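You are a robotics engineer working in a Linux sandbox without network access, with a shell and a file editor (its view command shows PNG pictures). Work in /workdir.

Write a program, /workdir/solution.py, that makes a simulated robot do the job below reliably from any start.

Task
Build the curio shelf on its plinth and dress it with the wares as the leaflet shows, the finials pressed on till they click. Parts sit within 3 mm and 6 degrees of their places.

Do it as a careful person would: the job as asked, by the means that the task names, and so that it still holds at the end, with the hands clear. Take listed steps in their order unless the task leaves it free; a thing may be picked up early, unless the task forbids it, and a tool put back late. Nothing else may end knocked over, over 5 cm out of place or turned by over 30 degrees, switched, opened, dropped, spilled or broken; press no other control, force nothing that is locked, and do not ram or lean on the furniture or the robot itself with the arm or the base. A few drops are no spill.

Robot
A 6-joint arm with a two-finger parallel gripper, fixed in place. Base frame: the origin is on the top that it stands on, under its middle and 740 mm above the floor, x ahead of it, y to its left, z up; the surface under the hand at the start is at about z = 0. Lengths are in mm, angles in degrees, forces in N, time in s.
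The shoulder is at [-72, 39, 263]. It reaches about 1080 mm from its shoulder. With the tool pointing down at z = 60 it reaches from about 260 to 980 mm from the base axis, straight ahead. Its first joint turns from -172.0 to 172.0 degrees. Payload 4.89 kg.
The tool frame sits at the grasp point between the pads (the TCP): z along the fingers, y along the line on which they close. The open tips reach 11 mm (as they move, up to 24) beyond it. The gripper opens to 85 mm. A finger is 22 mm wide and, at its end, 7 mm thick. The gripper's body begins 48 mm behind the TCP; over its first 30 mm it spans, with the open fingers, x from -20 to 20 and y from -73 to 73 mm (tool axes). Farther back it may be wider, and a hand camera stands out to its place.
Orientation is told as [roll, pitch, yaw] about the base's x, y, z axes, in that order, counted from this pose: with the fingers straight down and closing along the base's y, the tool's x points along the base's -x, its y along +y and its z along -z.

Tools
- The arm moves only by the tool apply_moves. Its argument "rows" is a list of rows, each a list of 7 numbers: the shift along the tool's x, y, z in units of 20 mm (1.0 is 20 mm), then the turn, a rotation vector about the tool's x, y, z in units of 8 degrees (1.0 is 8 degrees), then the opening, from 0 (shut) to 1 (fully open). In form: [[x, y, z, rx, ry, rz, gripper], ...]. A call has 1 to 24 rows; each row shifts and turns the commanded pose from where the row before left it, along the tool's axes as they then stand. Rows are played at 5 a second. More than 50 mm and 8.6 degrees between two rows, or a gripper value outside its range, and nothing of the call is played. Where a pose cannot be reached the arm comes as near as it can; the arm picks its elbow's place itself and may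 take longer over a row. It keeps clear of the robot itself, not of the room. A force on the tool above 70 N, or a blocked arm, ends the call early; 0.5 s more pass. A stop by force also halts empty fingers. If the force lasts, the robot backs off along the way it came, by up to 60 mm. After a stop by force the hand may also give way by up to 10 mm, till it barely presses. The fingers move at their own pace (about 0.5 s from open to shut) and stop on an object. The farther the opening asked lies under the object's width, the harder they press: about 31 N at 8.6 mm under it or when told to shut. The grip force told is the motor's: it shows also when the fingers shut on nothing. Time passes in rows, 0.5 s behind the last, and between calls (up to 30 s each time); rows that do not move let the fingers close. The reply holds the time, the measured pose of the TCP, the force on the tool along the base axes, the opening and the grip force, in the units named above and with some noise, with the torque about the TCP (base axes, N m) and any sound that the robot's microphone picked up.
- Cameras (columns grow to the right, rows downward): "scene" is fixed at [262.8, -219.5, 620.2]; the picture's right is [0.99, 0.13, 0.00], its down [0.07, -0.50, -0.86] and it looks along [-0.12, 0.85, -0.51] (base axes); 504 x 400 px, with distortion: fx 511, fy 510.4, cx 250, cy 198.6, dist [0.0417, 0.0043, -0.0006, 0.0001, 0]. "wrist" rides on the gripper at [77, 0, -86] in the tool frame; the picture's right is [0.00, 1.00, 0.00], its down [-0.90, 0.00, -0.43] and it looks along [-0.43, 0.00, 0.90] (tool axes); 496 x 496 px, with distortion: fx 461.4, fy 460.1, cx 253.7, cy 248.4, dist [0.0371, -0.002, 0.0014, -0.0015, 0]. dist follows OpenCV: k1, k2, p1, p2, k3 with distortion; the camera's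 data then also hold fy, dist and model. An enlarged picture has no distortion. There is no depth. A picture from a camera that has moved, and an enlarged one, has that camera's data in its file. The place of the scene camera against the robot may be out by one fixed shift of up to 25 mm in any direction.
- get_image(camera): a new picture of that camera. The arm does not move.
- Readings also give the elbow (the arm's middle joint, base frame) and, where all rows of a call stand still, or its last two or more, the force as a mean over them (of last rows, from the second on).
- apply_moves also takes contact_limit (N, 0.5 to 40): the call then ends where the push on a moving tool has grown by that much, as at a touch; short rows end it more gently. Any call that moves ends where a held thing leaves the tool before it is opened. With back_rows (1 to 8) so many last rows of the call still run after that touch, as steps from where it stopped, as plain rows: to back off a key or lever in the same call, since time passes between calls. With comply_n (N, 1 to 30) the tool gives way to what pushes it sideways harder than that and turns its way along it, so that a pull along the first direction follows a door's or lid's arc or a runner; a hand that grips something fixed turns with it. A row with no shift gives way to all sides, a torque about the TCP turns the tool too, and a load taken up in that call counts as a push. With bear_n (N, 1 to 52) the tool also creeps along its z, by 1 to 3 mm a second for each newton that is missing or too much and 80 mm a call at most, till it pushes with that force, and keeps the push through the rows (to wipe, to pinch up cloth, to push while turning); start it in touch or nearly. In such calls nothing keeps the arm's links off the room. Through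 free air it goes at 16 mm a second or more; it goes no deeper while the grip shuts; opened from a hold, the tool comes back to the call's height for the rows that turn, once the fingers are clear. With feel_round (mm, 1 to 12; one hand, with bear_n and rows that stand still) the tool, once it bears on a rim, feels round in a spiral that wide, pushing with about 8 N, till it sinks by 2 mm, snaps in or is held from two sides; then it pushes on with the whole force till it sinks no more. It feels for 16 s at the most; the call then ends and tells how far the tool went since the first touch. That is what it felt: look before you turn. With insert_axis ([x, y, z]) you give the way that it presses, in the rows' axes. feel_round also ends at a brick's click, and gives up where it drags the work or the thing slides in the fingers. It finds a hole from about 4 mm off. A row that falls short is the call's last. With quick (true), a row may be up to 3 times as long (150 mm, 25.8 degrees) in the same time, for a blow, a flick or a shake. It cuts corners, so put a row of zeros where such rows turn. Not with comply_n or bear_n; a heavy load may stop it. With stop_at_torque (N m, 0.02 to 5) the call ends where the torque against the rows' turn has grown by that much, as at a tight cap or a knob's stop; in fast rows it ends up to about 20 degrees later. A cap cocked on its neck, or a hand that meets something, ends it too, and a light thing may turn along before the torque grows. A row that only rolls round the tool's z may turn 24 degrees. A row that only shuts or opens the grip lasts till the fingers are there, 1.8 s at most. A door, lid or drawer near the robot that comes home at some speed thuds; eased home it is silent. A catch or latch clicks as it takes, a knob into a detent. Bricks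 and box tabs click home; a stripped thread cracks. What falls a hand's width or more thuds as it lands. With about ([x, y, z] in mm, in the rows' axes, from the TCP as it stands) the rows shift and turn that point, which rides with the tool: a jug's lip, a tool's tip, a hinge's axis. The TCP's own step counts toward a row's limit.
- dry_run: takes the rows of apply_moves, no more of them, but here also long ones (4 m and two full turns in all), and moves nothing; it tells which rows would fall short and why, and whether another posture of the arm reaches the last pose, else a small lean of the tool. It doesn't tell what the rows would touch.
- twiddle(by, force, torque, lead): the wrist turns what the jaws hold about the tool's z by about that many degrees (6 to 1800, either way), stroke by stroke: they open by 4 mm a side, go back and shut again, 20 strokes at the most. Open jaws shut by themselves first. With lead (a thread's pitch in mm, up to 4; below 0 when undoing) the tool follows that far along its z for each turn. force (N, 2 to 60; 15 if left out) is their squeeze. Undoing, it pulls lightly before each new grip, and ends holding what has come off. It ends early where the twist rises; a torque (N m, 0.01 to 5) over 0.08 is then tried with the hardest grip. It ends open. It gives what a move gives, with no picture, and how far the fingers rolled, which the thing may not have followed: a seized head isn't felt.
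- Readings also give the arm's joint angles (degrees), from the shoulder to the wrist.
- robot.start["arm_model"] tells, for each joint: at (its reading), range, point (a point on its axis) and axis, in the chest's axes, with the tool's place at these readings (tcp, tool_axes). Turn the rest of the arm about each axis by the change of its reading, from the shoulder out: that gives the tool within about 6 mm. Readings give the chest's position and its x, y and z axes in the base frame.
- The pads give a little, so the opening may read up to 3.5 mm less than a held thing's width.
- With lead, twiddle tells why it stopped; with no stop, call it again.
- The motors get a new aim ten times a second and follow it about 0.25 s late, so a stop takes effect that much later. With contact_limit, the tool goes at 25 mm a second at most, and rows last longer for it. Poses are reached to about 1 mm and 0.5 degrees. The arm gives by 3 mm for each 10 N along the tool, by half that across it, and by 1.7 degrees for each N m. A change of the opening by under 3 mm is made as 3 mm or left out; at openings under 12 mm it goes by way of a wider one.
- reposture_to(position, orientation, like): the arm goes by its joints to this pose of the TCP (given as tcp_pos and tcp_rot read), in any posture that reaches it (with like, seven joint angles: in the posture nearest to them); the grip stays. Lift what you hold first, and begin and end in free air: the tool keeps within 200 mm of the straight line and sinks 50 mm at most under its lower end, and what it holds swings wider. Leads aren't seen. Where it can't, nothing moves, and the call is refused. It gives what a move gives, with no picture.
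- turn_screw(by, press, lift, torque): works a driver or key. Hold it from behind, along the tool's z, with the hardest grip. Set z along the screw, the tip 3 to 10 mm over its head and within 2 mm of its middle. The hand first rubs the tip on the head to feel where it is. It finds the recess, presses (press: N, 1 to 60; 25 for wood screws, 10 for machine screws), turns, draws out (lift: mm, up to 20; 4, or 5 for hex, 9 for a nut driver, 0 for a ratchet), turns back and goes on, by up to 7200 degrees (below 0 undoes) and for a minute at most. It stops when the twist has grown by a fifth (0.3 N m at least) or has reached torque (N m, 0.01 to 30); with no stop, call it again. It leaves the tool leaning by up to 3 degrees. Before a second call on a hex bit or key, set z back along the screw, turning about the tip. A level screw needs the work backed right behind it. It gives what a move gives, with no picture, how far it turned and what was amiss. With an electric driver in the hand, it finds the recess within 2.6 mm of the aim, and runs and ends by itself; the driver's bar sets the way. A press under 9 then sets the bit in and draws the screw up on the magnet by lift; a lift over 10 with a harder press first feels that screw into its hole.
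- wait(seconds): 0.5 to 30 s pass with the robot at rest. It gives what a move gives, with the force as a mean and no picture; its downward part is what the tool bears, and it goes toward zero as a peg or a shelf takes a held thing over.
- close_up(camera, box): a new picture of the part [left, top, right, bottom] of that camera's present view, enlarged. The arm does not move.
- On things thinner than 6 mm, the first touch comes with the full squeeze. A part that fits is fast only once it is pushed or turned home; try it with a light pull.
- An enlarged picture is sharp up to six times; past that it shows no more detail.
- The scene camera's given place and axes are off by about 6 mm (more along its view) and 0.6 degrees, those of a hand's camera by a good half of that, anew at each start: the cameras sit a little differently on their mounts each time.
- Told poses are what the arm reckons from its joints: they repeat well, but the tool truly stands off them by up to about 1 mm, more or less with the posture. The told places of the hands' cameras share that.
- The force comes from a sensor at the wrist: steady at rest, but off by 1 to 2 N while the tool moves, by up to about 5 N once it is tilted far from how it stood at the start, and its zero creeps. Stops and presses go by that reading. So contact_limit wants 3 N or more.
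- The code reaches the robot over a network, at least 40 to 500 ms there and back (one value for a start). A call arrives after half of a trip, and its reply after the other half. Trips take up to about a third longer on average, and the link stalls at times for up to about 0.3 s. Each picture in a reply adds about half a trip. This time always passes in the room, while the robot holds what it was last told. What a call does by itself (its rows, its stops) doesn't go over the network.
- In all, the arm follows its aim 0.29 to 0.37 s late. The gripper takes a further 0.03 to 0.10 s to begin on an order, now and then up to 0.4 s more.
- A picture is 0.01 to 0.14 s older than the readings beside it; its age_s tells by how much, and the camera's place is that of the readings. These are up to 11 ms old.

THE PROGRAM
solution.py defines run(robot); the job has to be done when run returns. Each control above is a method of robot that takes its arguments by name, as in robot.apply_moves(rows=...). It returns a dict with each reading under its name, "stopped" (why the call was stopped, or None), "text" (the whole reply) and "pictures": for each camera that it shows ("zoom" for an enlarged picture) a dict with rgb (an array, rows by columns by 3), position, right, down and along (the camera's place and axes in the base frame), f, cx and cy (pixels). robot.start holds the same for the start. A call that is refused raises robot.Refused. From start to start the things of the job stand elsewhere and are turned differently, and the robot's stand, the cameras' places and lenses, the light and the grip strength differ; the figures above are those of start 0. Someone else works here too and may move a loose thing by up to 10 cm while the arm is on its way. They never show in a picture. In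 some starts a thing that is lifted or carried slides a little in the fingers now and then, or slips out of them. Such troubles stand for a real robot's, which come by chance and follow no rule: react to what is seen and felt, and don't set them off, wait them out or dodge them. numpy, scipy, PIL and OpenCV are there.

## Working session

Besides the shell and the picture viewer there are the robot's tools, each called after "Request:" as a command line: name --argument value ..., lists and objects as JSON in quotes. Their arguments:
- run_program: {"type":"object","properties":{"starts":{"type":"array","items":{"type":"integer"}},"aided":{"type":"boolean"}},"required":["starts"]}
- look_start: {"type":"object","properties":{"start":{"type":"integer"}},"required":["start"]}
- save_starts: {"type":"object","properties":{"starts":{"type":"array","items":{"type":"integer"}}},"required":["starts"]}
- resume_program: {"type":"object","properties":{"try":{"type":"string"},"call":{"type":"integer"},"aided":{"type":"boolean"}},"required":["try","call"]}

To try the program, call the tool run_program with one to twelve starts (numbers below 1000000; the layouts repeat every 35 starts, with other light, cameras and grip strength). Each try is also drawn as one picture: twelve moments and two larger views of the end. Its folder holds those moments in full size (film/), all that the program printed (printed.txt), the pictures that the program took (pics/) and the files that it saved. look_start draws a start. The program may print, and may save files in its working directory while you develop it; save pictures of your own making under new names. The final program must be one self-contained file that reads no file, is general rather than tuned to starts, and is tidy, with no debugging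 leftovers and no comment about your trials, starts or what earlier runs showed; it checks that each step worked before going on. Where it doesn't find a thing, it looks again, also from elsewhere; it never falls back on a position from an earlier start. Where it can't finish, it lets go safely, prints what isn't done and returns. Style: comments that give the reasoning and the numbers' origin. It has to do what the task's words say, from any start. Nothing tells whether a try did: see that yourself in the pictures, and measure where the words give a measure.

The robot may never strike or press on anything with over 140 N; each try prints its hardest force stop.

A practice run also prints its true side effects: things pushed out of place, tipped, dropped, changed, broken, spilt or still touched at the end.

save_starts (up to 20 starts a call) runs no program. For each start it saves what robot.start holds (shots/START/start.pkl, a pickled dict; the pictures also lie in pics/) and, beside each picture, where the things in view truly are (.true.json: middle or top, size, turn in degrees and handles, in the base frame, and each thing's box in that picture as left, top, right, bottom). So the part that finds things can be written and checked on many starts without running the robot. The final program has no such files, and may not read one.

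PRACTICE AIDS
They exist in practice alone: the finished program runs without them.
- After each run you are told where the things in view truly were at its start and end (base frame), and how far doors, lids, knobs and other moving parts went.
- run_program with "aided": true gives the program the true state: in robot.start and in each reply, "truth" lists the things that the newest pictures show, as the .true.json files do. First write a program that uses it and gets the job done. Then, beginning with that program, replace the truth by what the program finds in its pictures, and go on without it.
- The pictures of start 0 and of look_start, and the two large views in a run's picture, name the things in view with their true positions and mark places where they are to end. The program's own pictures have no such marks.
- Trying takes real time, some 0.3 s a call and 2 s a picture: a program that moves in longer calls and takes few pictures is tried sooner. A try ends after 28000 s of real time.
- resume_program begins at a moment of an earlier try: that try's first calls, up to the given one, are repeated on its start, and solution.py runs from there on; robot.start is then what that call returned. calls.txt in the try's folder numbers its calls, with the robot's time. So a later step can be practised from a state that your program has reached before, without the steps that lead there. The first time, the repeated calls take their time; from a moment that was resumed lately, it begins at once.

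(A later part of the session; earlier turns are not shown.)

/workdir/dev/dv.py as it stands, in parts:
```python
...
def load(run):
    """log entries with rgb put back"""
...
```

Request:
run_program --starts '[108,109,110,111,112,113,114,115,116,117,118,119]' --aided true

```text
start 108: the program ran to its end; ended at 1572 s after 852 calls; force stops 0; side effects: none; picture: runs/054_start108/film.png
truly, at the start (base frame, mm): shelf plinth middle [508.0, -184.0, 11.0], turned -50.0 degrees; medium upright middle [406.0, 109.0, 48.0], turned -44.0 degrees; medium upright middle [452.0, 64.0, 48.0], turned -44.0 degrees; tallest upright middle [360.0, 153.0, 73.0], turned -44.0 degrees; short upright middle [475.0, 42.0, 38.0], turned -44.0 degrees; tall upright middle [383.0, 131.0, 63.0], turned -44.0 degrees; short upright middle [429.0, 87.0, 38.0], turned -44.0 degrees; long shelf board middle [753.0, -239.0, 5.0], turned -44.0 degrees; short shelf board middle [906.0, -218.0, 5.0], turned 153.0 degrees; top shelf board middle [623.0, -47.0, 9.0], turned -51.0 degrees; show cup middle [300.0, -58.0, 14.0], turned 57.0 degrees; show cup middle [365.0, -220.0, 14.0], turned 141.0 degrees; show cup middle [478.0, -327.0, 14.0], turned 121.0 degrees; bud vase middle [437.0, 203.0, 40.0], turned 152.0 degrees; show teapot middle [646.0, -396.0, 25.0], turned -147.0 degrees; show teapot lid middle [533.0, -374.0, 14.0], turned 148.0 degrees
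truly, at the end (base frame, mm): shelf plinth middle [508.0, -184.0, 11.0], turned -50.0 degrees; medium upright middle [432.0, -92.0, 52.0], turned 130.0 degrees; medium upright middle [508.0, -184.0, 52.0], turned -50.0 degrees; tallest upright middle [585.0, -276.0, 77.0], turned -50.0 degrees; short upright middle [542.0, -224.0, 162.0], turned -50.0 degrees; tall upright middle [450.0, -113.0, 137.0], turned -50.0 degrees; short upright middle [524.0, -202.0, 112.0], turned -50.0 degrees; long shelf board middle [478.0, -147.0, 87.0], turned -50.0 degrees; short shelf board middle [555.0, -240.0, 137.0], turned -50.0 degrees; top shelf board middle [496.0, -168.0, 191.0], turned 130.0 degrees; show cup middle [482.0, -150.0, 103.0], turned -26.0 degrees; show cup middle [565.0, -252.0, 153.0], turned -71.0 degrees; bud vase middle [550.0, -232.0, 59.0], turned 100.0 degrees; show teapot middle [492.0, -163.0, 214.0], turned -51.0 degrees; show teapot lid middle [497.0, -168.0, 243.0], turned 173.0 degrees; brass finial middle [553.0, -237.0, 204.0], turned -31.0 degrees
Trying again: the white cup isn't where it was.
Trying again: the blue cup doesn't seem to sit well.
Trying again: the top board slipped out of the fingers.
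The shelf is built and dressed.
calls 853 real 1330 cpu 208

start 109: the program ran to its end; ended at 1299 s after 771 calls; force stops 0; side effects: none; picture: runs/054_start109/film.png
truly, at the start (base frame, mm): shelf plinth middle [162.0, -504.0, 11.0], turned -11.0 degrees; medium upright middle [384.0, -325.0, 48.0], turned -75.0 degrees; medium upright middle [401.0, -387.0, 48.0], turned -75.0 degrees; tallest upright middle [367.0, -263.0, 73.0], turned -75.0 degrees; short upright middle [409.0, -417.0, 38.0], turned -75.0 degrees; tall upright middle [376.0, -294.0, 63.0], turned -75.0 degrees; short upright middle [392.0, -356.0, 38.0], turned -75.0 degrees; long shelf board middle [317.0, -764.0, 5.0], turned -87.0 degrees; short shelf board middle [405.0, -818.0, 5.0], turned -84.0 degrees; top shelf board middle [430.0, -586.0, 9.0], turned -89.0 degrees; show cup middle [123.0, -620.0, 14.0], turned 103.0 degrees; show cup middle [200.0, -384.0, 14.0], turned -59.0 degrees; show cup middle [204.0, -643.0, 14.0], turned -59.0 degrees; bud vase middle [212.0, -296.0, 40.0], turned 68.0 degrees; show teapot middle [59.0, -768.0, 25.0], turned 59.0 degrees; show teapot lid middle [239.0, -874.0, 14.0], turned 171.0 degrees
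truly, at the end (base frame, mm): shelf plinth middle [162.0, -504.0, 11.0], turned -11.0 degrees; medium upright middle [44.0, -483.0, 52.0], turned -11.0 degrees; medium upright middle [162.0, -505.0, 52.0], turned -11.0 degrees; tallest upright middle [280.0, -526.0, 77.0], turned -10.0 degrees; short upright middle [213.0, -514.0, 162.0], turned -10.0 degrees; tall upright middle [72.0, -488.0, 137.0], turned 169.0 degrees; short upright middle [186.0, -509.0, 112.0], turned -10.0 degrees; long shelf board middle [115.0, -496.0, 87.0], turned -11.0 degrees; short shelf board middle [234.0, -517.0, 137.0], turned -10.0 degrees; top shelf board middle [142.0, -501.0, 191.0], turned -10.0 degrees; show cup middle [103.0, -494.0, 33.0], turned 154.0 degrees; show cup middle [120.0, -496.0, 103.0], turned -152.0 degrees; show cup middle [250.0, -520.0, 153.0], turned 166.0 degrees; bud vase middle [224.0, -518.0, 59.0], turned 113.0 degrees; show teapot middle [136.0, -500.0, 214.0], turned -11.0 degrees; show teapot lid middle [142.0, -503.0, 243.0], turned 155.0 degrees
Trying again: the top board slipped out of the fingers.
Trying again: the left finial slipped out of the fingers.
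The shelf is built and dressed.
calls 772 real 1200 cpu 188

start 110: the program ran to its end; ended at 1227 s after 716 calls; force stops 0; side effects: none; picture: runs/054_start110/film.png
truly, at the start (base frame, mm): shelf plinth middle [592.0, -225.0, 11.0], turned -44.0 degrees; medium upright middle [518.0, 63.0, 48.0], turned -40.0 degrees; medium upright middle [567.0, 21.0, 48.0], turned -40.0 degrees; tallest upright middle [469.0, 104.0, 73.0], turned -40.0 degrees; short upright middle [592.0, 1.0, 38.0], turned -40.0 degrees; tall upright middle [494.0, 83.0, 63.0], turned -40.0 degrees; short upright middle [543.0, 42.0, 38.0], turned -40.0 degrees; long shelf board middle [862.0, -379.0, 5.0], turned -54.0 degrees; short shelf board middle [880.0, -252.0, 5.0], turned -40.0 degrees; top shelf board middle [715.0, -128.0, 9.0], turned -60.0 degrees; show cup middle [499.0, -303.0, 14.0], turned -34.0 degrees; show cup middle [425.0, -251.0, 14.0], turned 141.0 degrees; show cup middle [392.0, 19.0, 14.0], turned -11.0 degrees; bud vase middle [312.0, -108.0, 40.0], turned -116.0 degrees; show teapot middle [640.0, -441.0, 25.0], turned 10.0 degrees; show teapot lid middle [807.0, -539.0, 14.0], turned -172.0 degrees
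truly, at the end (base frame, mm): shelf plinth middle [592.0, -225.0, 11.0], turned -44.0 degrees; medium upright middle [507.0, -141.0, 52.0], turned 136.0 degrees; medium upright middle [592.0, -225.0, 52.0], turned -44.0 degrees; tallest upright middle [678.0, -309.0, 77.0], turned -44.0 degrees; short upright middle [629.0, -262.0, 162.0], turned -45.0 degrees; tall upright middle [527.0, -161.0, 137.0], turned -45.0 degrees; short upright middle [609.0, -242.0, 112.0], turned -44.0 degrees; long shelf board middle [558.0, -192.0, 87.0], turned -45.0 degrees; short shelf board middle [644.0, -276.0, 137.0], turned -44.0 degrees; top shelf board middle [578.0, -211.0, 191.0], turned -45.0 degrees; show cup middle [550.0, -183.0, 33.0], turned -24.0 degrees; show cup middle [561.0, -195.0, 103.0], turned -45.0 degrees; show cup middle [655.0, -288.0, 153.0], turned -96.0 degrees; bud vase middle [638.0, -269.0, 59.0], turned -3.0 degrees; show teapot middle [573.0, -207.0, 214.0], turned -45.0 degrees; show teapot lid middle [578.0, -212.0, 243.0], turned -167.0 degrees
The shelf is built and dressed.
calls 717 real 1119 cpu 165

start 111: the program ran to its end; ended at 1376 s after 795 calls; force stops 0; side effects: none; picture: runs/054_start111/film.png
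truly, at the start (base frame, mm): shelf plinth middle [143.0, -651.0, 11.0], turned 159.0 degrees; medium upright middle [375.0, -301.0, 48.0], turned -102.0 degrees; medium upright middle [361.0, -364.0, 48.0], turned -102.0 degrees; tallest upright middle [388.0, -239.0, 73.0], turned -102.0 degrees; short upright middle [355.0, -395.0, 38.0], turned -102.0 degrees; tall upright middle [381.0, -270.0, 63.0], turned -102.0 degrees; short upright middle [368.0, -332.0, 38.0], turned -102.0 degrees; long shelf board middle [347.0, -853.0, 5.0], turned -85.0 degrees; short shelf board middle [556.0, -830.0, 5.0], turned -16.0 degrees; top shelf board middle [385.0, -562.0, 9.0], turned -92.0 degrees; show cup middle [97.0, -456.0, 14.0], turned -33.0 degrees; show cup middle [263.0, -403.0, 14.0], turned 15.0 degrees; show cup middle [265.0, -499.0, 14.0], turned 31.0 degrees; bud vase middle [206.0, -292.0, 40.0], turned 122.0 degrees; show teapot middle [232.0, -812.0, 25.0], turned -168.0 degrees; show teapot lid middle [177.0, -523.0, 14.0], turned 99.0 degrees
truly, at the end (base frame, mm): shelf plinth middle [143.0, -651.0, 11.0], turned 159.0 degrees; medium upright middle [256.0, -693.0, 52.0], turned 160.0 degrees; medium upright middle [144.0, -652.0, 52.0], turned -21.0 degrees; tallest upright middle [31.0, -609.0, 77.0], turned -21.0 degrees; short upright middle [96.0, -633.0, 162.0], turned -20.0 degrees; tall upright middle [230.0, -684.0, 137.0], turned -20.0 degrees; short upright middle [122.0, -643.0, 112.0], turned -20.0 degrees; long shelf board middle [189.0, -668.0, 87.0], turned 159.0 degrees; short shelf board middle [76.0, -626.0, 137.0], turned 159.0 degrees; top shelf board middle [164.0, -658.0, 191.0], turned -20.0 degrees; show cup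 middle [200.0, -672.0, 33.0], turned 26.0 degrees; show cup middle [186.0, -667.0, 103.0], turned 111.0 degrees; show cup middle [63.0, -620.0, 153.0], turned 92.0 degrees; bud vase middle [86.0, -630.0, 59.0], turned 44.0 degrees; show teapot middle [169.0, -660.0, 214.0], turned 159.0 degrees; show teapot lid middle [165.0, -657.0, 243.0], turned 93.0 degrees
Trying again: the short board isn't where it was.
The shelf is built and dressed.
calls 796 real 1305 cpu 225

start 112: the program ran to its end; ended at 1647 s after 824 calls; force stops 0; side effects: none; picture: runs/054_start112/film.png
truly, at the start (base frame, mm): shelf plinth middle [260.0, -580.0, 11.0], turned -90.0 degrees; medium upright middle [386.0, -337.0, 48.0], turned -76.0 degrees; medium upright middle [401.0, -399.0, 48.0], turned -76.0 degrees; tallest upright middle [370.0, -275.0, 73.0], turned -76.0 degrees; short upright middle [409.0, -430.0, 38.0], turned -76.0 degrees; tall upright middle [378.0, -306.0, 63.0], turned -76.0 degrees; short upright middle [393.0, -368.0, 38.0], turned -76.0 degrees; long shelf board middle [384.0, -822.0, 5.0], turned -91.0 degrees; short shelf board middle [538.0, -884.0, 5.0], turned 166.0 degrees; top shelf board middle [412.0, -597.0, 9.0], turned -80.0 degrees; show cup middle [131.0, -556.0, 14.0], turned -169.0 degrees; show cup middle [216.0, -355.0, 14.0], turned -145.0 degrees; show cup middle [225.0, -255.0, 14.0], turned -165.0 degrees; bud vase middle [64.0, -421.0, 40.0], turned -166.0 degrees; show teapot middle [51.0, -669.0, 25.0], turned -122.0 degrees; show teapot lid middle [303.0, -797.0, 14.0], turned -148.0 degrees
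truly, at the end (base frame, mm): shelf plinth middle [260.0, -580.0, 11.0], turned -90.0 degrees; medium upright middle [260.0, -460.0, 52.0], turned -90.0 degrees; medium upright middle [260.0, -580.0, 52.0], turned -90.0 degrees; tallest upright middle [260.0, -700.0, 77.0], turned -90.0 degrees; short upright middle [259.0, -632.0, 162.0], turned -90.0 degrees; tall upright middle [259.0, -488.0, 137.0], turned -90.0 degrees; short upright middle [259.0, -603.0, 112.0], turned -90.0 degrees; long shelf board middle [260.0, -532.0, 87.0], turned -90.0 degrees; short shelf board middle [260.0, -653.0, 137.0], turned -90.0 degrees; top shelf board middle [259.0, -559.0, 191.0], turned -90.0 degrees; show cup middle [260.0, -535.0, 103.0], turned 22.0 degrees; show cup middle [260.0, -668.0, 153.0], turned -155.0 degrees; bud vase middle [260.0, -642.0, 59.0], turned -89.0 degrees; show teapot middle [259.0, -552.0, 214.0], turned -91.0 degrees; show teapot lid middle [259.0, -559.0, 243.0], turned -123.0 degrees; brass finial middle [260.0, -469.0, 204.0], turned 87.0 degrees
Trying again: the long board isn't where it was.
Trying again: the long board slipped out of the fingers.
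Trying again: the right finial slipped out of the fingers.
The shelf is built and dressed.
calls 825 real 1364 cpu 226

start 113: the program ran to its end; ended at 1335 s after 740 calls; force stops 0; side effects: none; picture: runs/054_start113/film.png
truly, at the start (base frame, mm): shelf plinth middle [248.0, 598.0, 11.0], turned 46.0 degrees; medium upright middle [-41.0, 529.0, 48.0], turned 26.0 degrees; medium upright middle [16.0, 556.0, 48.0], turned 26.0 degrees; tallest upright middle [-99.0, 501.0, 73.0], turned 26.0 degrees; short upright middle [45.0, 570.0, 38.0], turned 26.0 degrees; tall upright middle [-70.0, 515.0, 63.0], turned 26.0 degrees; short upright middle [-13.0, 543.0, 38.0], turned 26.0 degrees; long shelf board middle [356.0, 866.0, 5.0], turned 46.0 degrees; short shelf board middle [247.0, 884.0, 5.0], turned 45.0 degrees; top shelf board middle [136.0, 710.0, 9.0], turned 45.0 degrees; show cup middle [292.0, 417.0, 14.0], turned -34.0 degrees; show cup middle [136.0, 285.0, 14.0], turned -140.0 degrees; show cup middle [62.0, 431.0, 14.0], turned -140.0 degrees; bud vase middle [199.0, 399.0, 40.0], turned 114.0 degrees; show teapot middle [433.0, 778.0, 25.0], turned -104.0 degrees; show teapot lid middle [405.0, 627.0, 14.0], turned 59.0 degrees
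truly, at the end (base frame, mm): shelf plinth middle [248.0, 598.0, 11.0], turned 46.0 degrees; medium upright middle [164.0, 512.0, 52.0], turned -135.0 degrees; medium upright middle [248.0, 598.0, 52.0], turned 46.0 degrees; tallest upright middle [332.0, 683.0, 77.0], turned 46.0 degrees; short upright middle [285.0, 634.0, 162.0], turned 46.0 degrees; tall upright middle [184.0, 532.0, 137.0], turned 45.0 degrees; short upright middle [265.0, 614.0, 112.0], turned 46.0 degrees; long shelf board middle [214.0, 563.0, 87.0], turned 45.0 degrees; short shelf board middle [299.0, 649.0, 137.0], turned 46.0 degrees; top shelf board middle [234.0, 583.0, 191.0], turned 46.0 degrees; show cup middle [218.0, 567.0, 103.0], turned -95.0 degrees; show cup middle [310.0, 659.0, 153.0], turned -148.0 degrees; bud vase middle [293.0, 644.0, 59.0], turned 117.0 degrees; show teapot middle [229.0, 578.0, 214.0], turned 45.0 degrees; show teapot lid middle [233.0, 584.0, 243.0], turned 10.0 degrees; brass finial middle [171.0, 518.0, 204.0], turned 32.0 degrees
Trying again: the right finial slipped out of the fingers.
The shelf is built and dressed.
calls 741 real 1187 cpu 174

start 114: the program ran to its end; ended at 673 s after 409 calls; force stops 0; side effects: none; picture: runs/054_start114/film.png
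truly, at the start (base frame, mm): shelf plinth middle [270.0, -604.0, 11.0], turned -100.0 degrees; medium upright middle [393.0, -309.0, 48.0], turned -95.0 degrees; medium upright middle [388.0, -373.0, 48.0], turned -95.0 degrees; tallest upright middle [399.0, -245.0, 73.0], turned -95.0 degrees; short upright middle [385.0, -405.0, 38.0], turned -95.0 degrees; tall upright middle [396.0, -277.0, 63.0], turned -95.0 degrees; short upright middle [391.0, -341.0, 38.0], turned -95.0 degrees; long shelf board middle [498.0, -898.0, 5.0], turned -8.0 degrees; short shelf board middle [316.0, -951.0, 5.0], turned -166.0 degrees; top shelf board middle [407.0, -682.0, 9.0], turned -89.0 degrees; show cup middle [70.0, -482.0, 14.0], turned -6.0 degrees; show cup middle [142.0, -278.0, 14.0], turned 19.0 degrees; show cup middle [223.0, -372.0, 14.0], turned -118.0 degrees; bud vase middle [243.0, -227.0, 40.0], turned 28.0 degrees; show teapot middle [126.0, -714.0, 25.0], turned -15.0 degrees; show teapot lid middle [207.0, -823.0, 14.0], turned -118.0 degrees
truly, at the end (base frame, mm): shelf plinth middle [270.0, -604.0, 11.0], turned -100.0 degrees; medium upright middle [291.0, -487.0, 52.0], turned 80.0 degrees; medium upright middle [270.0, -605.0, 52.0], turned -100.0 degrees; tallest upright middle [249.0, -722.0, 77.0], turned -100.0 degrees; short upright middle [385.0, -405.0, 38.0], turned -95.0 degrees; tall upright middle [287.0, -515.0, 137.0], turned -100.0 degrees; short upright middle [267.0, -629.0, 112.0], turned -100.0 degrees; long shelf board middle [279.0, -558.0, 87.0], turned -100.0 degrees; short shelf board middle [71.0, -925.0, 5.0], turned -161.0 degrees; top shelf board middle [407.0, -682.0, 9.0], turned -89.0 degrees; show cup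 middle [280.0, -546.0, 33.0], turned 11.0 degrees; show cup middle [278.0, -562.0, 103.0], turned -19.0 degrees; show cup middle [223.0, -372.0, 14.0], turned -118.0 degrees; bud vase middle [258.0, -667.0, 59.0], turned 90.0 degrees; show teapot middle [126.0, -714.0, 25.0], turned -15.0 degrees; show teapot lid middle [207.0, -823.0, 14.0], turned -118.0 degrees
olution.py", line 2487, in advance | self.look_round(part) | File "solution.py", line 2214, in look_round | if apart(self.plinth.pose, part.pose) < 300 and self.upset([self.plinth], [view]): | File "solution.py", line 85, in apart | return np.linalg.norm(A[:3, 3] - B[:3, 3]) | TypeError: 'NoneType' object is not subscriptable | 
calls 410 real 614 cpu 76

start 115: the program ran to its end; ended at 1182 s after 750 calls; force stops 0; side effects: none; picture: runs/054_start115/film.png
truly, at the start (base frame, mm): shelf plinth middle [322.0, 490.0, 11.0], turned 101.0 degrees; medium upright middle [-66.0, 476.0, 48.0], turned 27.0 degrees; medium upright middle [-9.0, 505.0, 48.0], turned 27.0 degrees; tallest upright middle [-123.0, 446.0, 73.0], turned 27.0 degrees; short upright middle [19.0, 520.0, 38.0], turned 27.0 degrees; tall upright middle [-95.0, 461.0, 63.0], turned 27.0 degrees; short upright middle [-38.0, 490.0, 38.0], turned 27.0 degrees; long shelf board middle [355.0, 851.0, 5.0], turned 40.0 degrees; short shelf board middle [238.0, 872.0, 5.0], turned 43.0 degrees; top shelf board middle [97.0, 678.0, 9.0], turned 40.0 degrees; show cup middle [148.0, 582.0, 14.0], turned -131.0 degrees; show cup middle [107.0, 432.0, 14.0], turned -51.0 degrees; show cup middle [51.0, 378.0, 14.0], turned -97.0 degrees; bud vase middle [121.0, 319.0, 40.0], turned -169.0 degrees; show teapot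 middle [554.0, 707.0, 25.0], turned -149.0 degrees; show teapot lid middle [460.0, 664.0, 14.0], turned 40.0 degrees
truly, at the end (base frame, mm): shelf plinth middle [322.0, 490.0, 11.0], turned 101.0 degrees; medium upright middle [346.0, 373.0, 52.0], turned -79.0 degrees; medium upright middle [322.0, 490.0, 52.0], turned 101.0 degrees; tallest upright middle [298.0, 607.0, 77.0], turned 102.0 degrees; short upright middle [312.0, 540.0, 162.0], turned 101.0 degrees; tall upright middle [339.0, 400.0, 137.0], turned 102.0 degrees; short upright middle [317.0, 513.0, 112.0], turned 101.0 degrees; long shelf board middle [331.0, 443.0, 87.0], turned 101.0 degrees; short shelf board middle [308.0, 561.0, 137.0], turned 101.0 degrees; top shelf board middle [326.0, 470.0, 191.0], turned 101.0 degrees; show cup middle [334.0, 432.0, 33.0], turned -124.0 degrees; show cup middle [330.0, 447.0, 103.0], turned 166.0 degrees; show cup middle [304.0, 576.0, 153.0], turned 124.0 degrees; bud vase middle [310.0, 553.0, 59.0], turned -147.0 degrees; show teapot middle [326.0, 464.0, 214.0], turned 101.0 degrees; show teapot lid middle [326.0, 471.0, 243.0], turned 42.0 degrees
The shelf is built and dressed.
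calls 751 real 1101 cpu 158

start 116: the program ran to its end; ended at 1001 s after 502 calls; force stops 0; side effects: none; picture: runs/054_start116/film.png
truly, at the start (base frame, mm): shelf plinth middle [260.0, -580.0, 11.0], turned -90.0 degrees; medium upright middle [384.0, -337.0, 48.0], turned -82.0 degrees; medium upright middle [394.0, -400.0, 48.0], turned -82.0 degrees; tallest upright middle [375.0, -274.0, 73.0], turned -82.0 degrees; short upright middle [398.0, -432.0, 38.0], turned -82.0 degrees; tall upright middle [380.0, -305.0, 63.0], turned -82.0 degrees; short upright middle [389.0, -369.0, 38.0], turned -82.0 degrees; long shelf board middle [389.0, -835.0, 5.0], turned -87.0 degrees; short shelf board middle [521.0, -873.0, 5.0], turned 66.0 degrees; top shelf board middle [389.0, -603.0, 9.0], turned -91.0 degrees; show cup middle [72.0, -599.0, 14.0], turned 141.0 degrees; show cup middle [495.0, -275.0, 14.0], turned 103.0 degrees; show cup middle [140.0, -516.0, 14.0], turned -121.0 degrees; bud vase middle [276.0, -344.0, 40.0], turned -14.0 degrees; brass finial middle [300.0, -845.0, 8.0], turned 12.0 degrees; brass finial middle [327.0, -620.0, 8.0], turned -121.0 degrees
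truly, at the end (base frame, mm): shelf plinth middle [260.0, -580.0, 11.0], turned -90.0 degrees; medium upright middle [261.0, -460.0, 52.0], turned 90.0 degrees; long shelf board middle [260.0, -532.0, 87.0], turned -90.0 degrees; short shelf board middle [468.0, -874.0, 5.0], turned 66.0 degrees; show cup middle [140.0, -516.0, 14.0], turned -121.0 degrees; show teapot middle [64.0, -811.0, 25.0], turned 10.0 degrees; show teapot lid middle [201.0, -901.0, 14.0], turned -65.0 degrees; brass finial middle [588.0, -189.0, 8.0], turned 150.0 degrees; curio shelf leaflet middle [573.0, -569.0, 135.0], turned -95.0 degrees
Trying again: the fingers met something on their way to the long board.
Trying again: the long board slipped out of the fingers.
olution.py", line 2487, in advance | self.look_round(part) | File "solution.py", line 2214, in look_round | if apart(self.plinth.pose, part.pose) < 300 and self.upset([self.plinth], [view]): | File "solution.py", line 85, in apart | return np.linalg.norm(A[:3, 3] - B[:3, 3]) | TypeError: 'NoneType' object is not subscriptable | 
calls 503 real 1162 cpu 279

start 117: the program ran to its end; ended at 1311 s after 745 calls; force stops 0; side effects: none; picture: runs/054_start117/film.png
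truly, at the start (base frame, mm): shelf plinth middle [254.0, -613.0, 11.0], turned -96.0 degrees; medium upright middle [404.0, -309.0, 48.0], turned -78.0 degrees; medium upright middle [417.0, -371.0, 48.0], turned -78.0 degrees; tallest upright middle [391.0, -246.0, 73.0], turned -78.0 degrees; short upright middle [424.0, -403.0, 38.0], turned -78.0 degrees; tall upright middle [398.0, -277.0, 63.0], turned -78.0 degrees; short upright middle [411.0, -340.0, 38.0], turned -78.0 degrees; long shelf board middle [270.0, -823.0, 5.0], turned -172.0 degrees; short shelf board middle [511.0, -863.0, 5.0], turned 7.0 degrees; top shelf board middle [379.0, -593.0, 9.0], turned -102.0 degrees; show cup middle [125.0, -490.0, 14.0], turned -29.0 degrees; show cup middle [118.0, -578.0, 14.0], turned -109.0 degrees; show cup middle [191.0, -411.0, 14.0], turned -99.0 degrees; bud vase middle [239.0, -330.0, 40.0], turned 2.0 degrees; show teapot middle [99.0, -679.0, 25.0], turned -32.0 degrees; show teapot lid middle [69.0, -774.0, 14.0], turned -27.0 degrees
truly, at the end (base frame, mm): shelf plinth middle [254.0, -613.0, 11.0], turned -96.0 degrees; medium upright middle [267.0, -494.0, 52.0], turned 84.0 degrees; medium upright middle [254.0, -614.0, 52.0], turned -96.0 degrees; tallest upright middle [242.0, -732.0, 77.0], turned -96.0 degrees; short upright middle [249.0, -665.0, 162.0], turned -96.0 degrees; tall upright middle [264.0, -522.0, 137.0], turned -96.0 degrees; short upright middle [252.0, -637.0, 112.0], turned -96.0 degrees; long shelf board middle [259.0, -566.0, 87.0], turned -96.0 degrees; short shelf board middle [247.0, -686.0, 137.0], turned -96.0 degrees; top shelf board middle [257.0, -593.0, 191.0], turned -96.0 degrees; show cup middle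 [258.0, -571.0, 103.0], turned 57.0 degrees; show cup middle [245.0, -700.0, 153.0], turned 68.0 degrees; bud vase middle [248.0, -676.0, 59.0], turned 6.0 degrees; show teapot middle [258.0, -586.0, 214.0], turned -96.0 degrees; show teapot lid middle [256.0, -593.0, 243.0], turned -13.0 degrees; brass finial middle [247.0, -683.0, 204.0], turned 40.0 degrees
The shelf is built and dressed.
calls 746 real 1211 cpu 170

start 118: the program ran to its end; ended at 1369 s after 754 calls; force stops 0; side effects: none; picture: runs/054_start118/film.png
truly, at the start (base frame, mm): shelf plinth middle [110.0, -572.0, 11.0], turned -88.0 degrees; medium upright middle [389.0, -359.0, 48.0], turned -117.0 degrees; medium upright middle [360.0, -416.0, 48.0], turned -117.0 degrees; tallest upright middle [418.0, -301.0, 73.0], turned -117.0 degrees; short upright middle [346.0, -444.0, 38.0], turned -117.0 degrees; tall upright middle [404.0, -330.0, 63.0], turned -117.0 degrees; short upright middle [375.0, -387.0, 38.0], turned -117.0 degrees; long shelf board middle [370.0, -875.0, 5.0], turned -90.0 degrees; short shelf board middle [450.0, -850.0, 5.0], turned -90.0 degrees; top shelf board middle [358.0, -681.0, 9.0], turned 148.0 degrees; show cup middle [234.0, -424.0, 14.0], turned -136.0 degrees; show cup middle [153.0, -338.0, 14.0], turned 117.0 degrees; show cup middle [252.0, -325.0, 14.0], turned -128.0 degrees; bud vase middle [223.0, -542.0, 40.0], turned -64.0 degrees; show teapot middle [138.0, -823.0, 25.0], turned 49.0 degrees; show teapot lid middle [291.0, -824.0, 14.0], turned 112.0 degrees
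truly, at the end (base frame, mm): shelf plinth middle [110.0, -572.0, 11.0], turned -88.0 degrees; medium upright middle [105.0, -452.0, 52.0], turned 92.0 degrees; medium upright middle [110.0, -572.0, 52.0], turned -87.0 degrees; tallest upright middle [115.0, -692.0, 77.0], turned -88.0 degrees; short upright middle [114.0, -624.0, 162.0], turned -87.0 degrees; tall upright middle [106.0, -480.0, 137.0], turned -87.0 degrees; short upright middle [112.0, -596.0, 112.0], turned -88.0 degrees; long shelf board middle [108.0, -524.0, 87.0], turned -87.0 degrees; short shelf board middle [114.0, -645.0, 137.0], turned -88.0 degrees; top shelf board middle [110.0, -552.0, 191.0], turned 93.0 degrees; show cup middle [108.0, -512.0, 33.0], turned -143.0 degrees; show cup middle [110.0, -529.0, 103.0], turned -51.0 degrees; show cup middle [115.0, -659.0, 153.0], turned 45.0 degrees; bud vase middle [113.0, -635.0, 59.0], turned -66.0 degrees; show teapot middle [110.0, -544.0, 214.0], turned -88.0 degrees; show teapot lid middle [112.0, -550.0, 243.0], turned 108.0 degrees
Trying again: the left finial slipped out of the fingers.
The shelf is built and dressed.
calls 755 real 1244 cpu 191

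start 119: the program ran to its end; ended at 1110 s after 708 calls; force stops 0; side effects: none; picture: runs/054_start119/film.png
truly, at the start (base frame, mm): shelf plinth middle [140.0, -652.0, 11.0], turned 8.0 degrees; medium upright middle [326.0, -280.0, 48.0], turned -86.0 degrees; medium upright middle [330.0, -343.0, 48.0], turned -86.0 degrees; tallest upright middle [321.0, -216.0, 73.0], turned -86.0 degrees; short upright middle [332.0, -375.0, 38.0], turned -86.0 degrees; tall upright middle [323.0, -248.0, 63.0], turned -86.0 degrees; short upright middle [328.0, -312.0, 38.0], turned -86.0 degrees; long shelf board middle [354.0, -765.0, 5.0], turned -87.0 degrees; short shelf board middle [463.0, -865.0, 5.0], turned 111.0 degrees; top shelf board middle [405.0, -542.0, 9.0], turned -90.0 degrees; show cup middle [146.0, -534.0, 14.0], turned -90.0 degrees; show cup middle [21.0, -409.0, 14.0], turned 66.0 degrees; show cup middle [266.0, -504.0, 14.0], turned 171.0 degrees; bud vase middle [196.0, -307.0, 40.0], turned -118.0 degrees; show teapot middle [251.0, -761.0, 25.0], turned 179.0 degrees; show teapot lid middle [99.0, -830.0, 14.0], turned -146.0 degrees
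truly, at the end (base frame, mm): shelf plinth middle [140.0, -652.0, 11.0], turned 8.0 degrees; medium upright middle [21.0, -669.0, 52.0], turned 8.0 degrees; medium upright middle [140.0, -652.0, 52.0], turned -172.0 degrees; tallest upright middle [258.0, -635.0, 77.0], turned -172.0 degrees; short upright middle [190.0, -645.0, 162.0], turned -172.0 degrees; tall upright middle [48.0, -665.0, 137.0], turned -172.0 degrees; short upright middle [163.0, -648.0, 112.0], turned -171.0 degrees; long shelf board middle [92.0, -658.0, 87.0], turned 8.0 degrees; short shelf board middle [211.0, -642.0, 137.0], turned 9.0 degrees; top shelf board middle [119.0, -655.0, 191.0], turned -172.0 degrees; show cup middle [79.0, -661.0, 33.0], turned -143.0 degrees; show cup middle [96.0, -660.0, 103.0], turned 82.0 degrees; show cup middle [226.0, -639.0, 153.0], turned 62.0 degrees; bud vase middle [202.0, -643.0, 59.0], turned -10.0 degrees; show teapot middle [113.0, -655.0, 214.0], turned 7.0 degrees; show teapot lid middle [119.0, -654.0, 243.0], turned -148.0 degrees
Trying again: there is no clear way for the arm.
The shelf is built and dressed.
calls 709 real 1189 cpu 182
```

```bash
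cd /workdir/dev; export OMP_NUM_THREADS=1; python3 ok.py 054 2>&1 | cut -c1-220; for s in 108 116 119; do echo == $s; grep -n -B7 "TROUBLE the blue cup\|TROUBLE the fingers met\|TROUBLE there is no" /workdir/runs/054_start$s/trace.txt | cut -c1-200; done; grep -c SHELF /workdir/runs/054_*/trace.txt
```

```text
54_start108 mediu:1.1/0.0 mediu:0.0/0.0 talle:0.2/0.0 short:0.7/0.0 short:0.6/0.0 tall :1.3/0.0 long :0.9/0.0 short:0.1/0.0 top s:1.1/0.0 cup:1.6/-0.5 cup:2.3/-0.5 cup:0.7/-0.5 vas:2.2/-0.5 tea:1.4/0.0 lid:2.0/-0.5 fin:N
54_start109 mediu:1.9/0.0 mediu:1.0/0.0 talle:0.9/0.0 short:0.6/0.0 short:0.1/0.0 tall :1.6/0.0 long :1.2/0.0 short:1.0/0.0 top s:0.9/0.0 cup:1.5/-0.5 cup:1.3/-0.5 cup:1.8/-0.5 vas:2.5/-0.5 tea:1.3/0.0 lid:2.8/-0.5 fin:N
54_start110 mediu:1.5/0.0 mediu:0.0/0.0 talle:0.7/0.0 short:0.4/0.0 short:1.0/0.0 tall :1.2/0.0 long :0.6/0.0 short:0.6/0.0 top s:0.4/0.0 cup:1.2/-0.5 cup:0.9/-0.5 cup:1.9/-0.5 vas:1.7/-0.5 tea:0.9/0.0 lid:1.0/-0.5 fin:N
54_start111 mediu:1.4/0.0 mediu:1.4/0.0 talle:1.0/0.0 short:1.5/0.0 short:1.7/0.0 tall :1.1/0.0 long :1.2/0.0 short:1.6/0.0 top s:2.3/0.0 cup:1.1/-0.5 cup:1.9/-0.5 cup:2.2/-0.5 vas:1.5/-0.5 tea:1.0/0.0 lid:3.5/-0.5 fin:N
54_start112 mediu:0.0/0.0 mediu:0.0/0.0 talle:0.0/0.0 short:1.4/0.0 short:1.0/0.0 tall :1.0/0.0 long :0.0/0.0 short:0.0/0.0 top s:1.4/0.0 cup:0.0/-0.5 cup:1.0/-0.5 cup:0.0/-0.5 vas:0.0/-0.5 tea:1.4/0.0 lid:1.4/-0.5 fin:N
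54_start113 mediu:0.7/0.0 mediu:0.0/0.0 talle:1.5/0.0 short:1.3/0.0 short:1.7/0.0 tall :0.2/0.0 long :0.8/0.0 short:1.5/0.0 top s:0.6/0.0 cup:0.4/-0.5 cup:0.9/-0.5 cup:2.5/-0.5 vas:2.4/-0.5 tea:0.6/0.0 lid:1.2/-0.5 fin:N
54_start114 mediu:1.2/0.0 mediu:1.0/0.0 talle:0.2/0.0 short:1.8/0.0 short:NONE tall :1.9/0.0 long :1.4/0.0 short:NONE top s:NONE cup:1.2/-0.5 cup:1.4/-0.5 cup:NONE vas:2.3/-0.5 tea:NONE lid:NONE fin:NONE fin:NONE
54_start115 mediu:1.4/0.0 mediu:0.0/0.0 talle:1.4/0.0 short:0.7/0.0 short:1.0/0.0 tall :0.6/0.0 long :0.2/0.0 short:0.7/0.0 top s:0.4/0.0 cup:1.1/-0.5 cup:0.4/-0.5 cup:1.3/-0.5 vas:2.1/-0.5 tea:1.3/0.0 lid:0.7/-0.5 fin:N
54_start116 mediu:1.0/0.0 mediu:0.0/0.0 talle:1.0/0.0 short:1.0/0.0 short:NONE tall :0.0/0.0 long :0.0/0.0 short:NONE top s:NONE cup:0.0/-0.5 cup:1.0/-0.5 cup:NONE vas:1.0/-0.5 tea:NONE lid:NONE fin:NONE fin:NONE
54_start117 mediu:0.6/0.0 mediu:1.0/0.0 talle:0.6/0.0 short:0.5/0.0 short:0.5/0.0 tall :0.6/0.0 long :0.7/0.0 short:0.7/0.0 top s:0.9/0.0 cup:0.4/-0.5 cup:1.9/-0.5 cup:0.6/-0.5 vas:1.4/-0.5 tea:1.2/0.0 lid:0.1/-0.5 fin:0
54_start118 mediu:0.8/0.0 mediu:0.0/0.0 talle:0.8/0.0 short:1.2/0.0 short:2.2/0.0 tall :0.8/0.0 long :0.3/0.0 short:1.5/0.0 top s:0.7/0.0 cup:0.1/-0.5 cup:1.8/-0.5 cup:2.1/-0.5 vas:1.3/-0.5 tea:1.4/0.0 lid:3.4/-0.5 fin:N
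54_start119 mediu:0.3/0.0 mediu:0.0/0.0 talle:0.9/0.0 short:1.0/0.0 short:1.5/0.0 tall :0.9/0.0 long :0.8/0.0 short:1.3/0.0 top s:1.2/0.0 cup:1.7/-0.5 cup:1.9/-0.5 cup:1.4/-0.5 vas:0.7/-0.5 tea:0.8/0.0 lid:1.4/-0.5 fin:N
== 108
334-[501]  bearer [-0.04  0.04  0.12  0.   -0.   -0.01] 1.00 0.99529755 300.72
335-[501]  miss [-0.53  0.23  0.44  0.08 -0.19 -0.  ]
336-[508]   feel 0.48 [ 0.34 -0.06 -0.47] [-0.59 -0.01 -3.14]
337-[508]  down 0.48 [ 0.34 -0.06 -0.47 -0.2  -0.09  0.04] [-0.3   0.57  3.13] 6
338-[511]  shelf [-0.3   0.49 -0.01  0.    0.03 -0.16] 0.83 0.98470986 1190.43
339-[511]  bearer [ 0.46 -0.01  0.11  0.    0.    0.05] 0.90 0.9421503 360.05
340-[511]  placed [-0.08  0.4  -3.86 -0.11 -1.   -0.  ] 0.90 0.80468845 308.51
341:[511] TROUBLE the blue cup doesn't seem to sit well
== 116
16-[76] find right finial [ 332. -608.] close [ 332.14 -608.74    7.53] 60.33 0.92 0.9867497 103.80
17-[79]  refit long board [-0.2  -0.62 -0.09  0.01 -0.06  0.09] 1.00 0.99251723 904.19
18-[79]  refit short board [ 0.05  0.14 -0.2   0.03 -0.03 -0.02] 0.96 0.9672334 690.07
19-[79]  refit left finial [-0.05  0.02 -0.54  0.01 -0.    0.  ] 0.91 1.0 11.23
20-[79] == long board put_aside [ 388.31 -833.14   -0.46] [ 125.99 -374.23    0.  ] [-0. 90. 10.] [  0.  90. -11.]
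21-[82]  refit long board [ 0.09  0.17  0.52 -0.02  0.1  -0.03] 0.99 0.9709997 764.95
22-[84] stop stopped in row 13: the force on the tool changed by as much as was asked; the commanded po [ 389.2  -833.47   24.49] [0.1 0.4 2.3] 74.40
23:[84] TROUBLE the fingers met something on their way to the long board
== 119
363-[509]   check plinth 0.89 0.70 0.99177593 656.99
364-[509] == left finial put_aside [ 144.11 -456.23    7.57] [ 141.61 -462.86    0.  ] [ 25. 117. 136.] [ -14.  143. -107.]
365-[512]  refit left finial [-0.12 -0.15  0.24  0.24  0.03  0.  ] 0.98 0.9507824 80.05
366-[515]  refit left finial [ 0.15 -0.05  0.22  0.12  0.02  0.  ] 0.82 0.93090993 77.04
367-[515]  at grip [-0.32  0.2   0.12 -0.04  0.15 -0.05]
368-[516]  gap 14.80 15 [ 3.14  1.92 -0.41]
369-[518]  held [-0.2   0.03 -0.18 -0.01  0.16  0.01] 0.66 0.8898793 34.67
370:[518] TROUBLE there is no clear way for the arm
/workdir/runs/054_start108/trace.txt:0
/workdir/runs/054_start109/trace.txt:0
/workdir/runs/054_start110/trace.txt:1
/workdir/runs/054_start111/trace.txt:0
/workdir/runs/054_start112/trace.txt:0
/workdir/runs/054_start113/trace.txt:0
/workdir/runs/054_start114/trace.txt:0
/workdir/runs/054_start115/trace.txt:0
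/workdir/runs/054_start116/trace.txt:0
/workdir/runs/054_start117/trace.txt:0
/workdir/runs/054_start118/trace.txt:0
/workdir/runs/054_start119/trace.txt:0
```

```bash
cd /workdir/dev; export OMP_NUM_THREADS=1; cat ok.py; python3 - <<'E'
import pickle
L=pickle.load(open('/workdir/runs/054_start111/log.pkl','rb'))
for n,kw,r in L[::-1]:
    if r.get('truth'):
        for t in r['truth']: print(t)
        break
E
grep -n "SHELF" -B3 /workdir/runs/054_start110/trace.txt; grep -A8 "== lid" /workdir/runs/054_start111/trace.txt | head -5;  grep -A25 "== lid" /workdir/runs/054_start111/trace.txt | grep "miss\|placed\|down\|bearer"
```

```text
"""ok.py RUNPREFIX : final errors from the truth in the log"""
import pickle,glob,sys,numpy as np
PL={'medium upright':[(-120,52),(0,52)],'tallest upright':[(120,77)],'short upright':[(24,112),(52,162)],'tall upright':[(-92,137)],'long shelf board':[(-48,87)],'short shelf board':[(73,137)],'top shelf board':[(-20,191)],'show cup':[(-60,33.5),(-44,103.5),(88,153.5)],'bud vase':[(62,59.5)],'show teapot':[(-27,214)],'show teapot lid':[(-20,243.5)],'brass finial':[(-110,203.5),(70,203.5)]}
for d in sorted(glob.glob(f'/workdir/runs/{sys.argv[1]}*')):
    L=pickle.load(open(d+'/log.pkl','rb')); T=[(i,t) for i,(n,k,r) in enumerate(L) for t in r.get('truth') or []]
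    if not T: continue
    P=[t for i,t in T if t['name']=='shelf plinth'][-1]; a=np.radians(P['turn'] if 'turn' in P else P['yaw']); ex=np.array([np.cos(a),np.sin(a)]); out=[]
    for name,pl in PL.items():
        for x,z in pl:
            c=[(i,np.array(t['centre'],float)) for i,t in T if t['name']==name]
            e=[(i,np.array([(p[:2]-P['centre'][:2])@ex-x,(p[:2]-P['centre'][:2])@(-ex[1],ex[0]),p[2]-z])) for i,p in c]
            e=[v for i,v in e if np.abs(v).max()<12]
            out.append('%s:%s'%(name.split()[-1][:3] if 'show' in name or 'b' in name[:1] else name[:5],'%.1f/%.1f'%(np.hypot(*e[-1][:2]),e[-1][2]) if e else 'NONE'))
    print(d[-11:],' '.join(out))
{'name': 'shelf plinth', 'centre': [143.0, -651.0, 11.0], 'size': [290.0, 84.0, 22.0], 'yaw': 159.0, 'tilt': 0, 'foot_top_z': [0.0, 22.0]}
{'name': 'medium upright', 'centre': [256.0, -693.0, 52.0], 'size': [10.0, 58.0, 78.0], 'yaw': 160.0, 'tilt': 0, 'foot_top_z': [13.0, 91.0]}
{'name': 'medium upright', 'centre': [144.0, -652.0, 52.0], 'size': [10.0, 58.0, 78.0], 'yaw': -21.0, 'tilt': 0, 'foot_top_z': [13.0, 91.0]}
{'name': 'tallest upright', 'centre': [31.0, -609.0, 77.0], 'size': [10.0, 58.0, 128.0], 'yaw': -21.0, 'tilt': 0, 'foot_top_z': [13.0, 141.0]}
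{'name': 'short upright', 'centre': [96.0, -633.0, 162.0], 'size': [10.0, 58.0, 58.0], 'yaw': -20.0, 'tilt': 0, 'foot_top_z': [133.0, 191.0]}
{'name': 'tall upright', 'centre': [230.0, -684.0, 137.0], 'size': [10.0, 58.0, 108.0], 'yaw': -20.0, 'tilt': 0, 'foot_top_z': [83.0, 191.0]}
{'name': 'short upright', 'centre': [122.0, -643.0, 112.0], 'size': [10.0, 58.0, 58.0], 'yaw': -20.0, 'tilt': 0, 'foot_top_z': [83.0, 141.0]}
{'name': 'long shelf board', 'centre': [189.0, -668.0, 87.0], 'size': [180.0, 58.0, 10.0], 'yaw': 159.0, 'tilt': 0, 'foot_top_z': [82.0, 92.0]}
{'name': 'short shelf board', 'centre': [76.0, -626.0, 137.0], 'size': [130.0, 58.0, 10.0], 'yaw': 159.0, 'tilt': 0, 'foot_top_z': [132.0, 142.0]}
{'name': 'top shelf board', 'centre': [164.0, -658.0, 191.0], 'size': [224.0, 58.0, 18.0], 'yaw': -20.0, 'tilt': 0, 'foot_top_z': [182.0, 200.0]}
{'name': 'show cup', 'centre': [200.0, -672.0, 33.0], 'size': [48.0, 48.0, 28.0], 'yaw': 26.0, 'tilt': 0, 'foot_top_z': [19.0, 47.0]}
{'name': 'show cup', 'centre': [186.0, -667.0, 103.0], 'size': [48.0, 48.0, 28.0], 'yaw': 111.0, 'tilt': 0, 'foot_top_z': [89.0, 117.0]}
{'name': 'show cup', 'centre': [63.0, -620.0, 153.0], 'size': [48.0, 48.0, 28.0], 'yaw': 92.0, 'tilt': 0, 'foot_top_z': [139.0, 167.0]}
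{'name': 'bud vase', 'centre': [86.0, -630.0, 59.0], 'size': [48.0, 46.0, 81.0], 'yaw': 44.0, 'tilt': 0, 'foot_top_z': [19.0, 100.0]}
{'name': 'show teapot', 'centre': [169.0, -660.0, 214.0], 'size': [91.0, 63.0, 50.0], 'yaw': 159.0, 'tilt': 0, 'foot_top_z': [189.0, 239.0], 'handles': [[207.0, -674.0, 220.0]]}
{'name': 'show teapot lid', 'centre': [165.0, -657.0, 243.0], 'size': [34.0, 34.0, 27.0], 'yaw': 93.0, 'tilt': 0, 'foot_top_z': [230.0, 257.0]}
299-[507]  refit left finial [-0.31 -0.44 -0.   -0.   -0.01 -0.  ] 0.92 0.97707593 80.02
300-[507]  refit teapot [ 2.34 -2.02 -0.09  0.05  0.03  0.41] 0.74 0.9982252 400.03
301-[507]   check plinth 0.65 0.54 1.0 239.05
302:[520] SHELF [-0.22  0.09  0.03 -0.07  0.09  0.03] 0.77 0.9502253 12488.05
[756] == lid put_home [ 176.57 -525.22    0.13] [ 162.34 -658.58  230.28] [-0. 90. -9.] [-0. 90. -3.]
[759]  refit lid [ 0.31  0.55  0.07 -0.01  0.01 -0.02] 0.92 0.9998925 133.78
[762]  refit lid [ 0.09  0.4   0.16 -0.04 -0.    0.01] 0.98 0.9986918 105.46
[762]  at grip [-0.99 -0.07  0.85 -0.32  0.36  0.33]
[763]  gap 12.80 10 [ 1.18 -0.34 -0.23]
[768]  bearer [ 0.07 -0.2   0.01 -0.    0.    0.1 ] 0.85 0.9912714 343.97
[768]  miss [ 0.06  0.58 17.23  0.41  0.03  0.  ]
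[770]  bearer [-0.   -0.03  0.05 -0.    0.   -0.13] 0.93 0.99590796 305.16
[770]  miss [ 0.22  0.38  0.03  0.07 -0.23  0.  ]
[783]  down -0.38 [ 0.73  2.59  0.38  0.37 -0.11  0.05] [0.82 0.16 2.36] 12
[786]  bearer [ 0.04 -0.38 -0.08  0.01  0.01 -0.03] 0.78 1.0 385.90
```

```bash
cd /workdir/dev; for s in 111 118 109 117; do echo $s; grep -A45 "== lid" /workdir/runs/054_start$s/trace.txt | grep "miss\|placed\|down\|feel\|held" | cut -c1-150; done
```

```text
111
[765]  held [ 0.27  0.45 -0.19  0.21 -0.08 -0.  ] 0.93 0.9877223 69.55
[768]  held [ 0.18  0.31 -0.05  0.2  -0.07 -0.  ] 0.87 0.9940408 70.63
[768]  miss [ 0.06  0.58 17.23  0.41  0.03  0.  ]
[770]  held [-0.01  0.14  0.04  0.11 -0.01  0.  ] 0.87 0.9925274 70.63
[770]  miss [ 0.22  0.38  0.03  0.07 -0.23  0.  ]
[775]   feel 8.12 [ 0.24 -0.08 -8.12] [ 0.34  0.9  -0.01]
[776]   feel 7.12 [ 0.35  0.42 -7.12] [ 0.09  1.2  -0.1 ]
[777]   feel 5.62 [-0.64  1.01 -5.61] [0.22 1.1  0.54]
[778]   feel 4.72 [ 0.08  1.71 -4.71] [0.53 1.11 0.73]
[779]   feel 3.62 [-0.01  1.71 -3.61] [0.1  1.01 0.75]
[780]   feel 1.92 [ 0.41  2.2  -1.92] [0.33 0.8  0.19]
[781]   feel 1.02 [ 0.32  2.1  -1.01] [ 0.34  0.99 -0.1 ]
[782]   feel -0.08 [0.73 2.79 0.08] [ 0.12  1.05 -0.56]
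[783]   feel -0.38 [0.73 2.59 0.38] [ 0.14  0.83 -2.36]
[783]  down -0.38 [ 0.73  2.59  0.38  0.37 -0.11  0.05] [0.82 0.16 2.36] 12
[786]  placed [-1.24  0.21  0.02  0.   -0.02 -0.  ] 0.60 0.9998155 133.60
118
[723]  held [ 0.36 -0.12 -0.15  0.03 -0.12 -0.  ] 0.94 0.9779386 67.33
[727]  held [ 0.04 -0.87  0.37 -0.44 -0.01 -0.  ] 0.94 0.9922059 61.10
[727]  miss [ 1.85 -0.18 18.27 -0.37  0.25 -0.  ]
[729]  held [-0.04  0.06  0.08  0.06  0.02 -0.  ] 0.94 0.99239063 61.10
[729]  miss [ 0.69  0.19 -0.13  0.13 -0.08  0.  ]
[742]  down -1.46 [-0.14  0.54  1.46  0.01  0.03  0.02] [ 0.42 -0.25  0.61] 12
[745]  placed [-0.22  0.32 -0.06  0.01  0.07 -0.  ] 0.70 1.0 133.98
109
[739]  held [-0.12  0.74 -0.32  0.37  0.04  0.  ] 0.93 0.9942667 68.78
[743]  held [-0.17  0.2  -0.04  0.06  0.05  0.  ] 0.92 0.9831532 68.88
[743]  miss [ 0.15 -1.88 19.13  0.06 -0.11 -0.  ]
[745]  held [-0.06  0.05  0.03 -0.04  0.02  0.  ] 0.90 0.9845717 66.97
[745]  miss [ 0.2  -0.24  0.69  0.03 -0.08 -0.  ]
[748]   feel 10.78 [ -0.76  -0.05 -10.77] [-0.3  -0.53 -0.16]
[749]   feel 9.98 [-0.68 -0.16 -9.97] [-0.57 -0.84  0.59]
[750]   feel 7.68 [-1.17 -0.77 -7.67] [-0.83 -0.1   0.87]
[751]   feel 6.78 [-1.34 -0.64 -6.77] [-1.14  0.09  0.55]
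[752]   feel 5.68 [-1.13 -0.67 -5.67] [-1.51  0.16  0.33]
[753]   feel 4.58 [-2.03 -0.09 -4.56] [-1.5   0.23  0.32]
[756]   feel 1.48 [-2.42 -0.72 -1.45] [-0.48  0.37  0.67]
[757]   feel -0.52 [-3.05  0.12  0.55] [-1.08 -0.01  0.87]
[758]   feel -1.22 [-2.85  0.08  1.25] [-0.47  0.4  -0.23]
[758]  down -1.22 [-2.85  0.08  1.25 -0.07  0.14 -0.08] [ 0.31 -0.53  0.23] 12
[761]  placed [ 0.37 -1.47  0.41 -0.04 -0.03  0.  ] 0.84 1.0 134.67
117
[713]  held [ 0.33  0.77 -0.1   0.42 -0.17 -0.  ] 0.95 0.9918432 65.07
[716]  held [ 0.06  0.16 -0.07  0.04 -0.02 -0.  ] 0.94 0.98932874 63.54
[716]  miss [-0.68  0.81 16.94  0.01  0.2   0.  ]
[718]  held [-0.02  0.03 -0.01 -0.05  0.03  0.  ] 0.98 0.9890535 63.54
[718]  miss [-0.75  0.92 -0.38 -0.01  0.22 -0.  ]
[720]  held [-0.04  0.01 -0.02 -0.07  0.04  0.  ] 0.97 0.9882584 63.54
[720]  miss [-0.36 -0.47 -0.51 -0.1   0.25 -0.  ]
[733]   feel -0.43 [ 0.02 -0.93  0.43] [-0.27 -0.58 -2.48]
[733]  down -0.43 [ 0.02 -0.93  0.43 -0.28 -0.17  0.  ] [-0.56 -0.31  2.48] 12
[736]  placed [ 0.56 -0.11  0.21  0.21 -0.12  0.  ] 0.80 1.0 134.71
```

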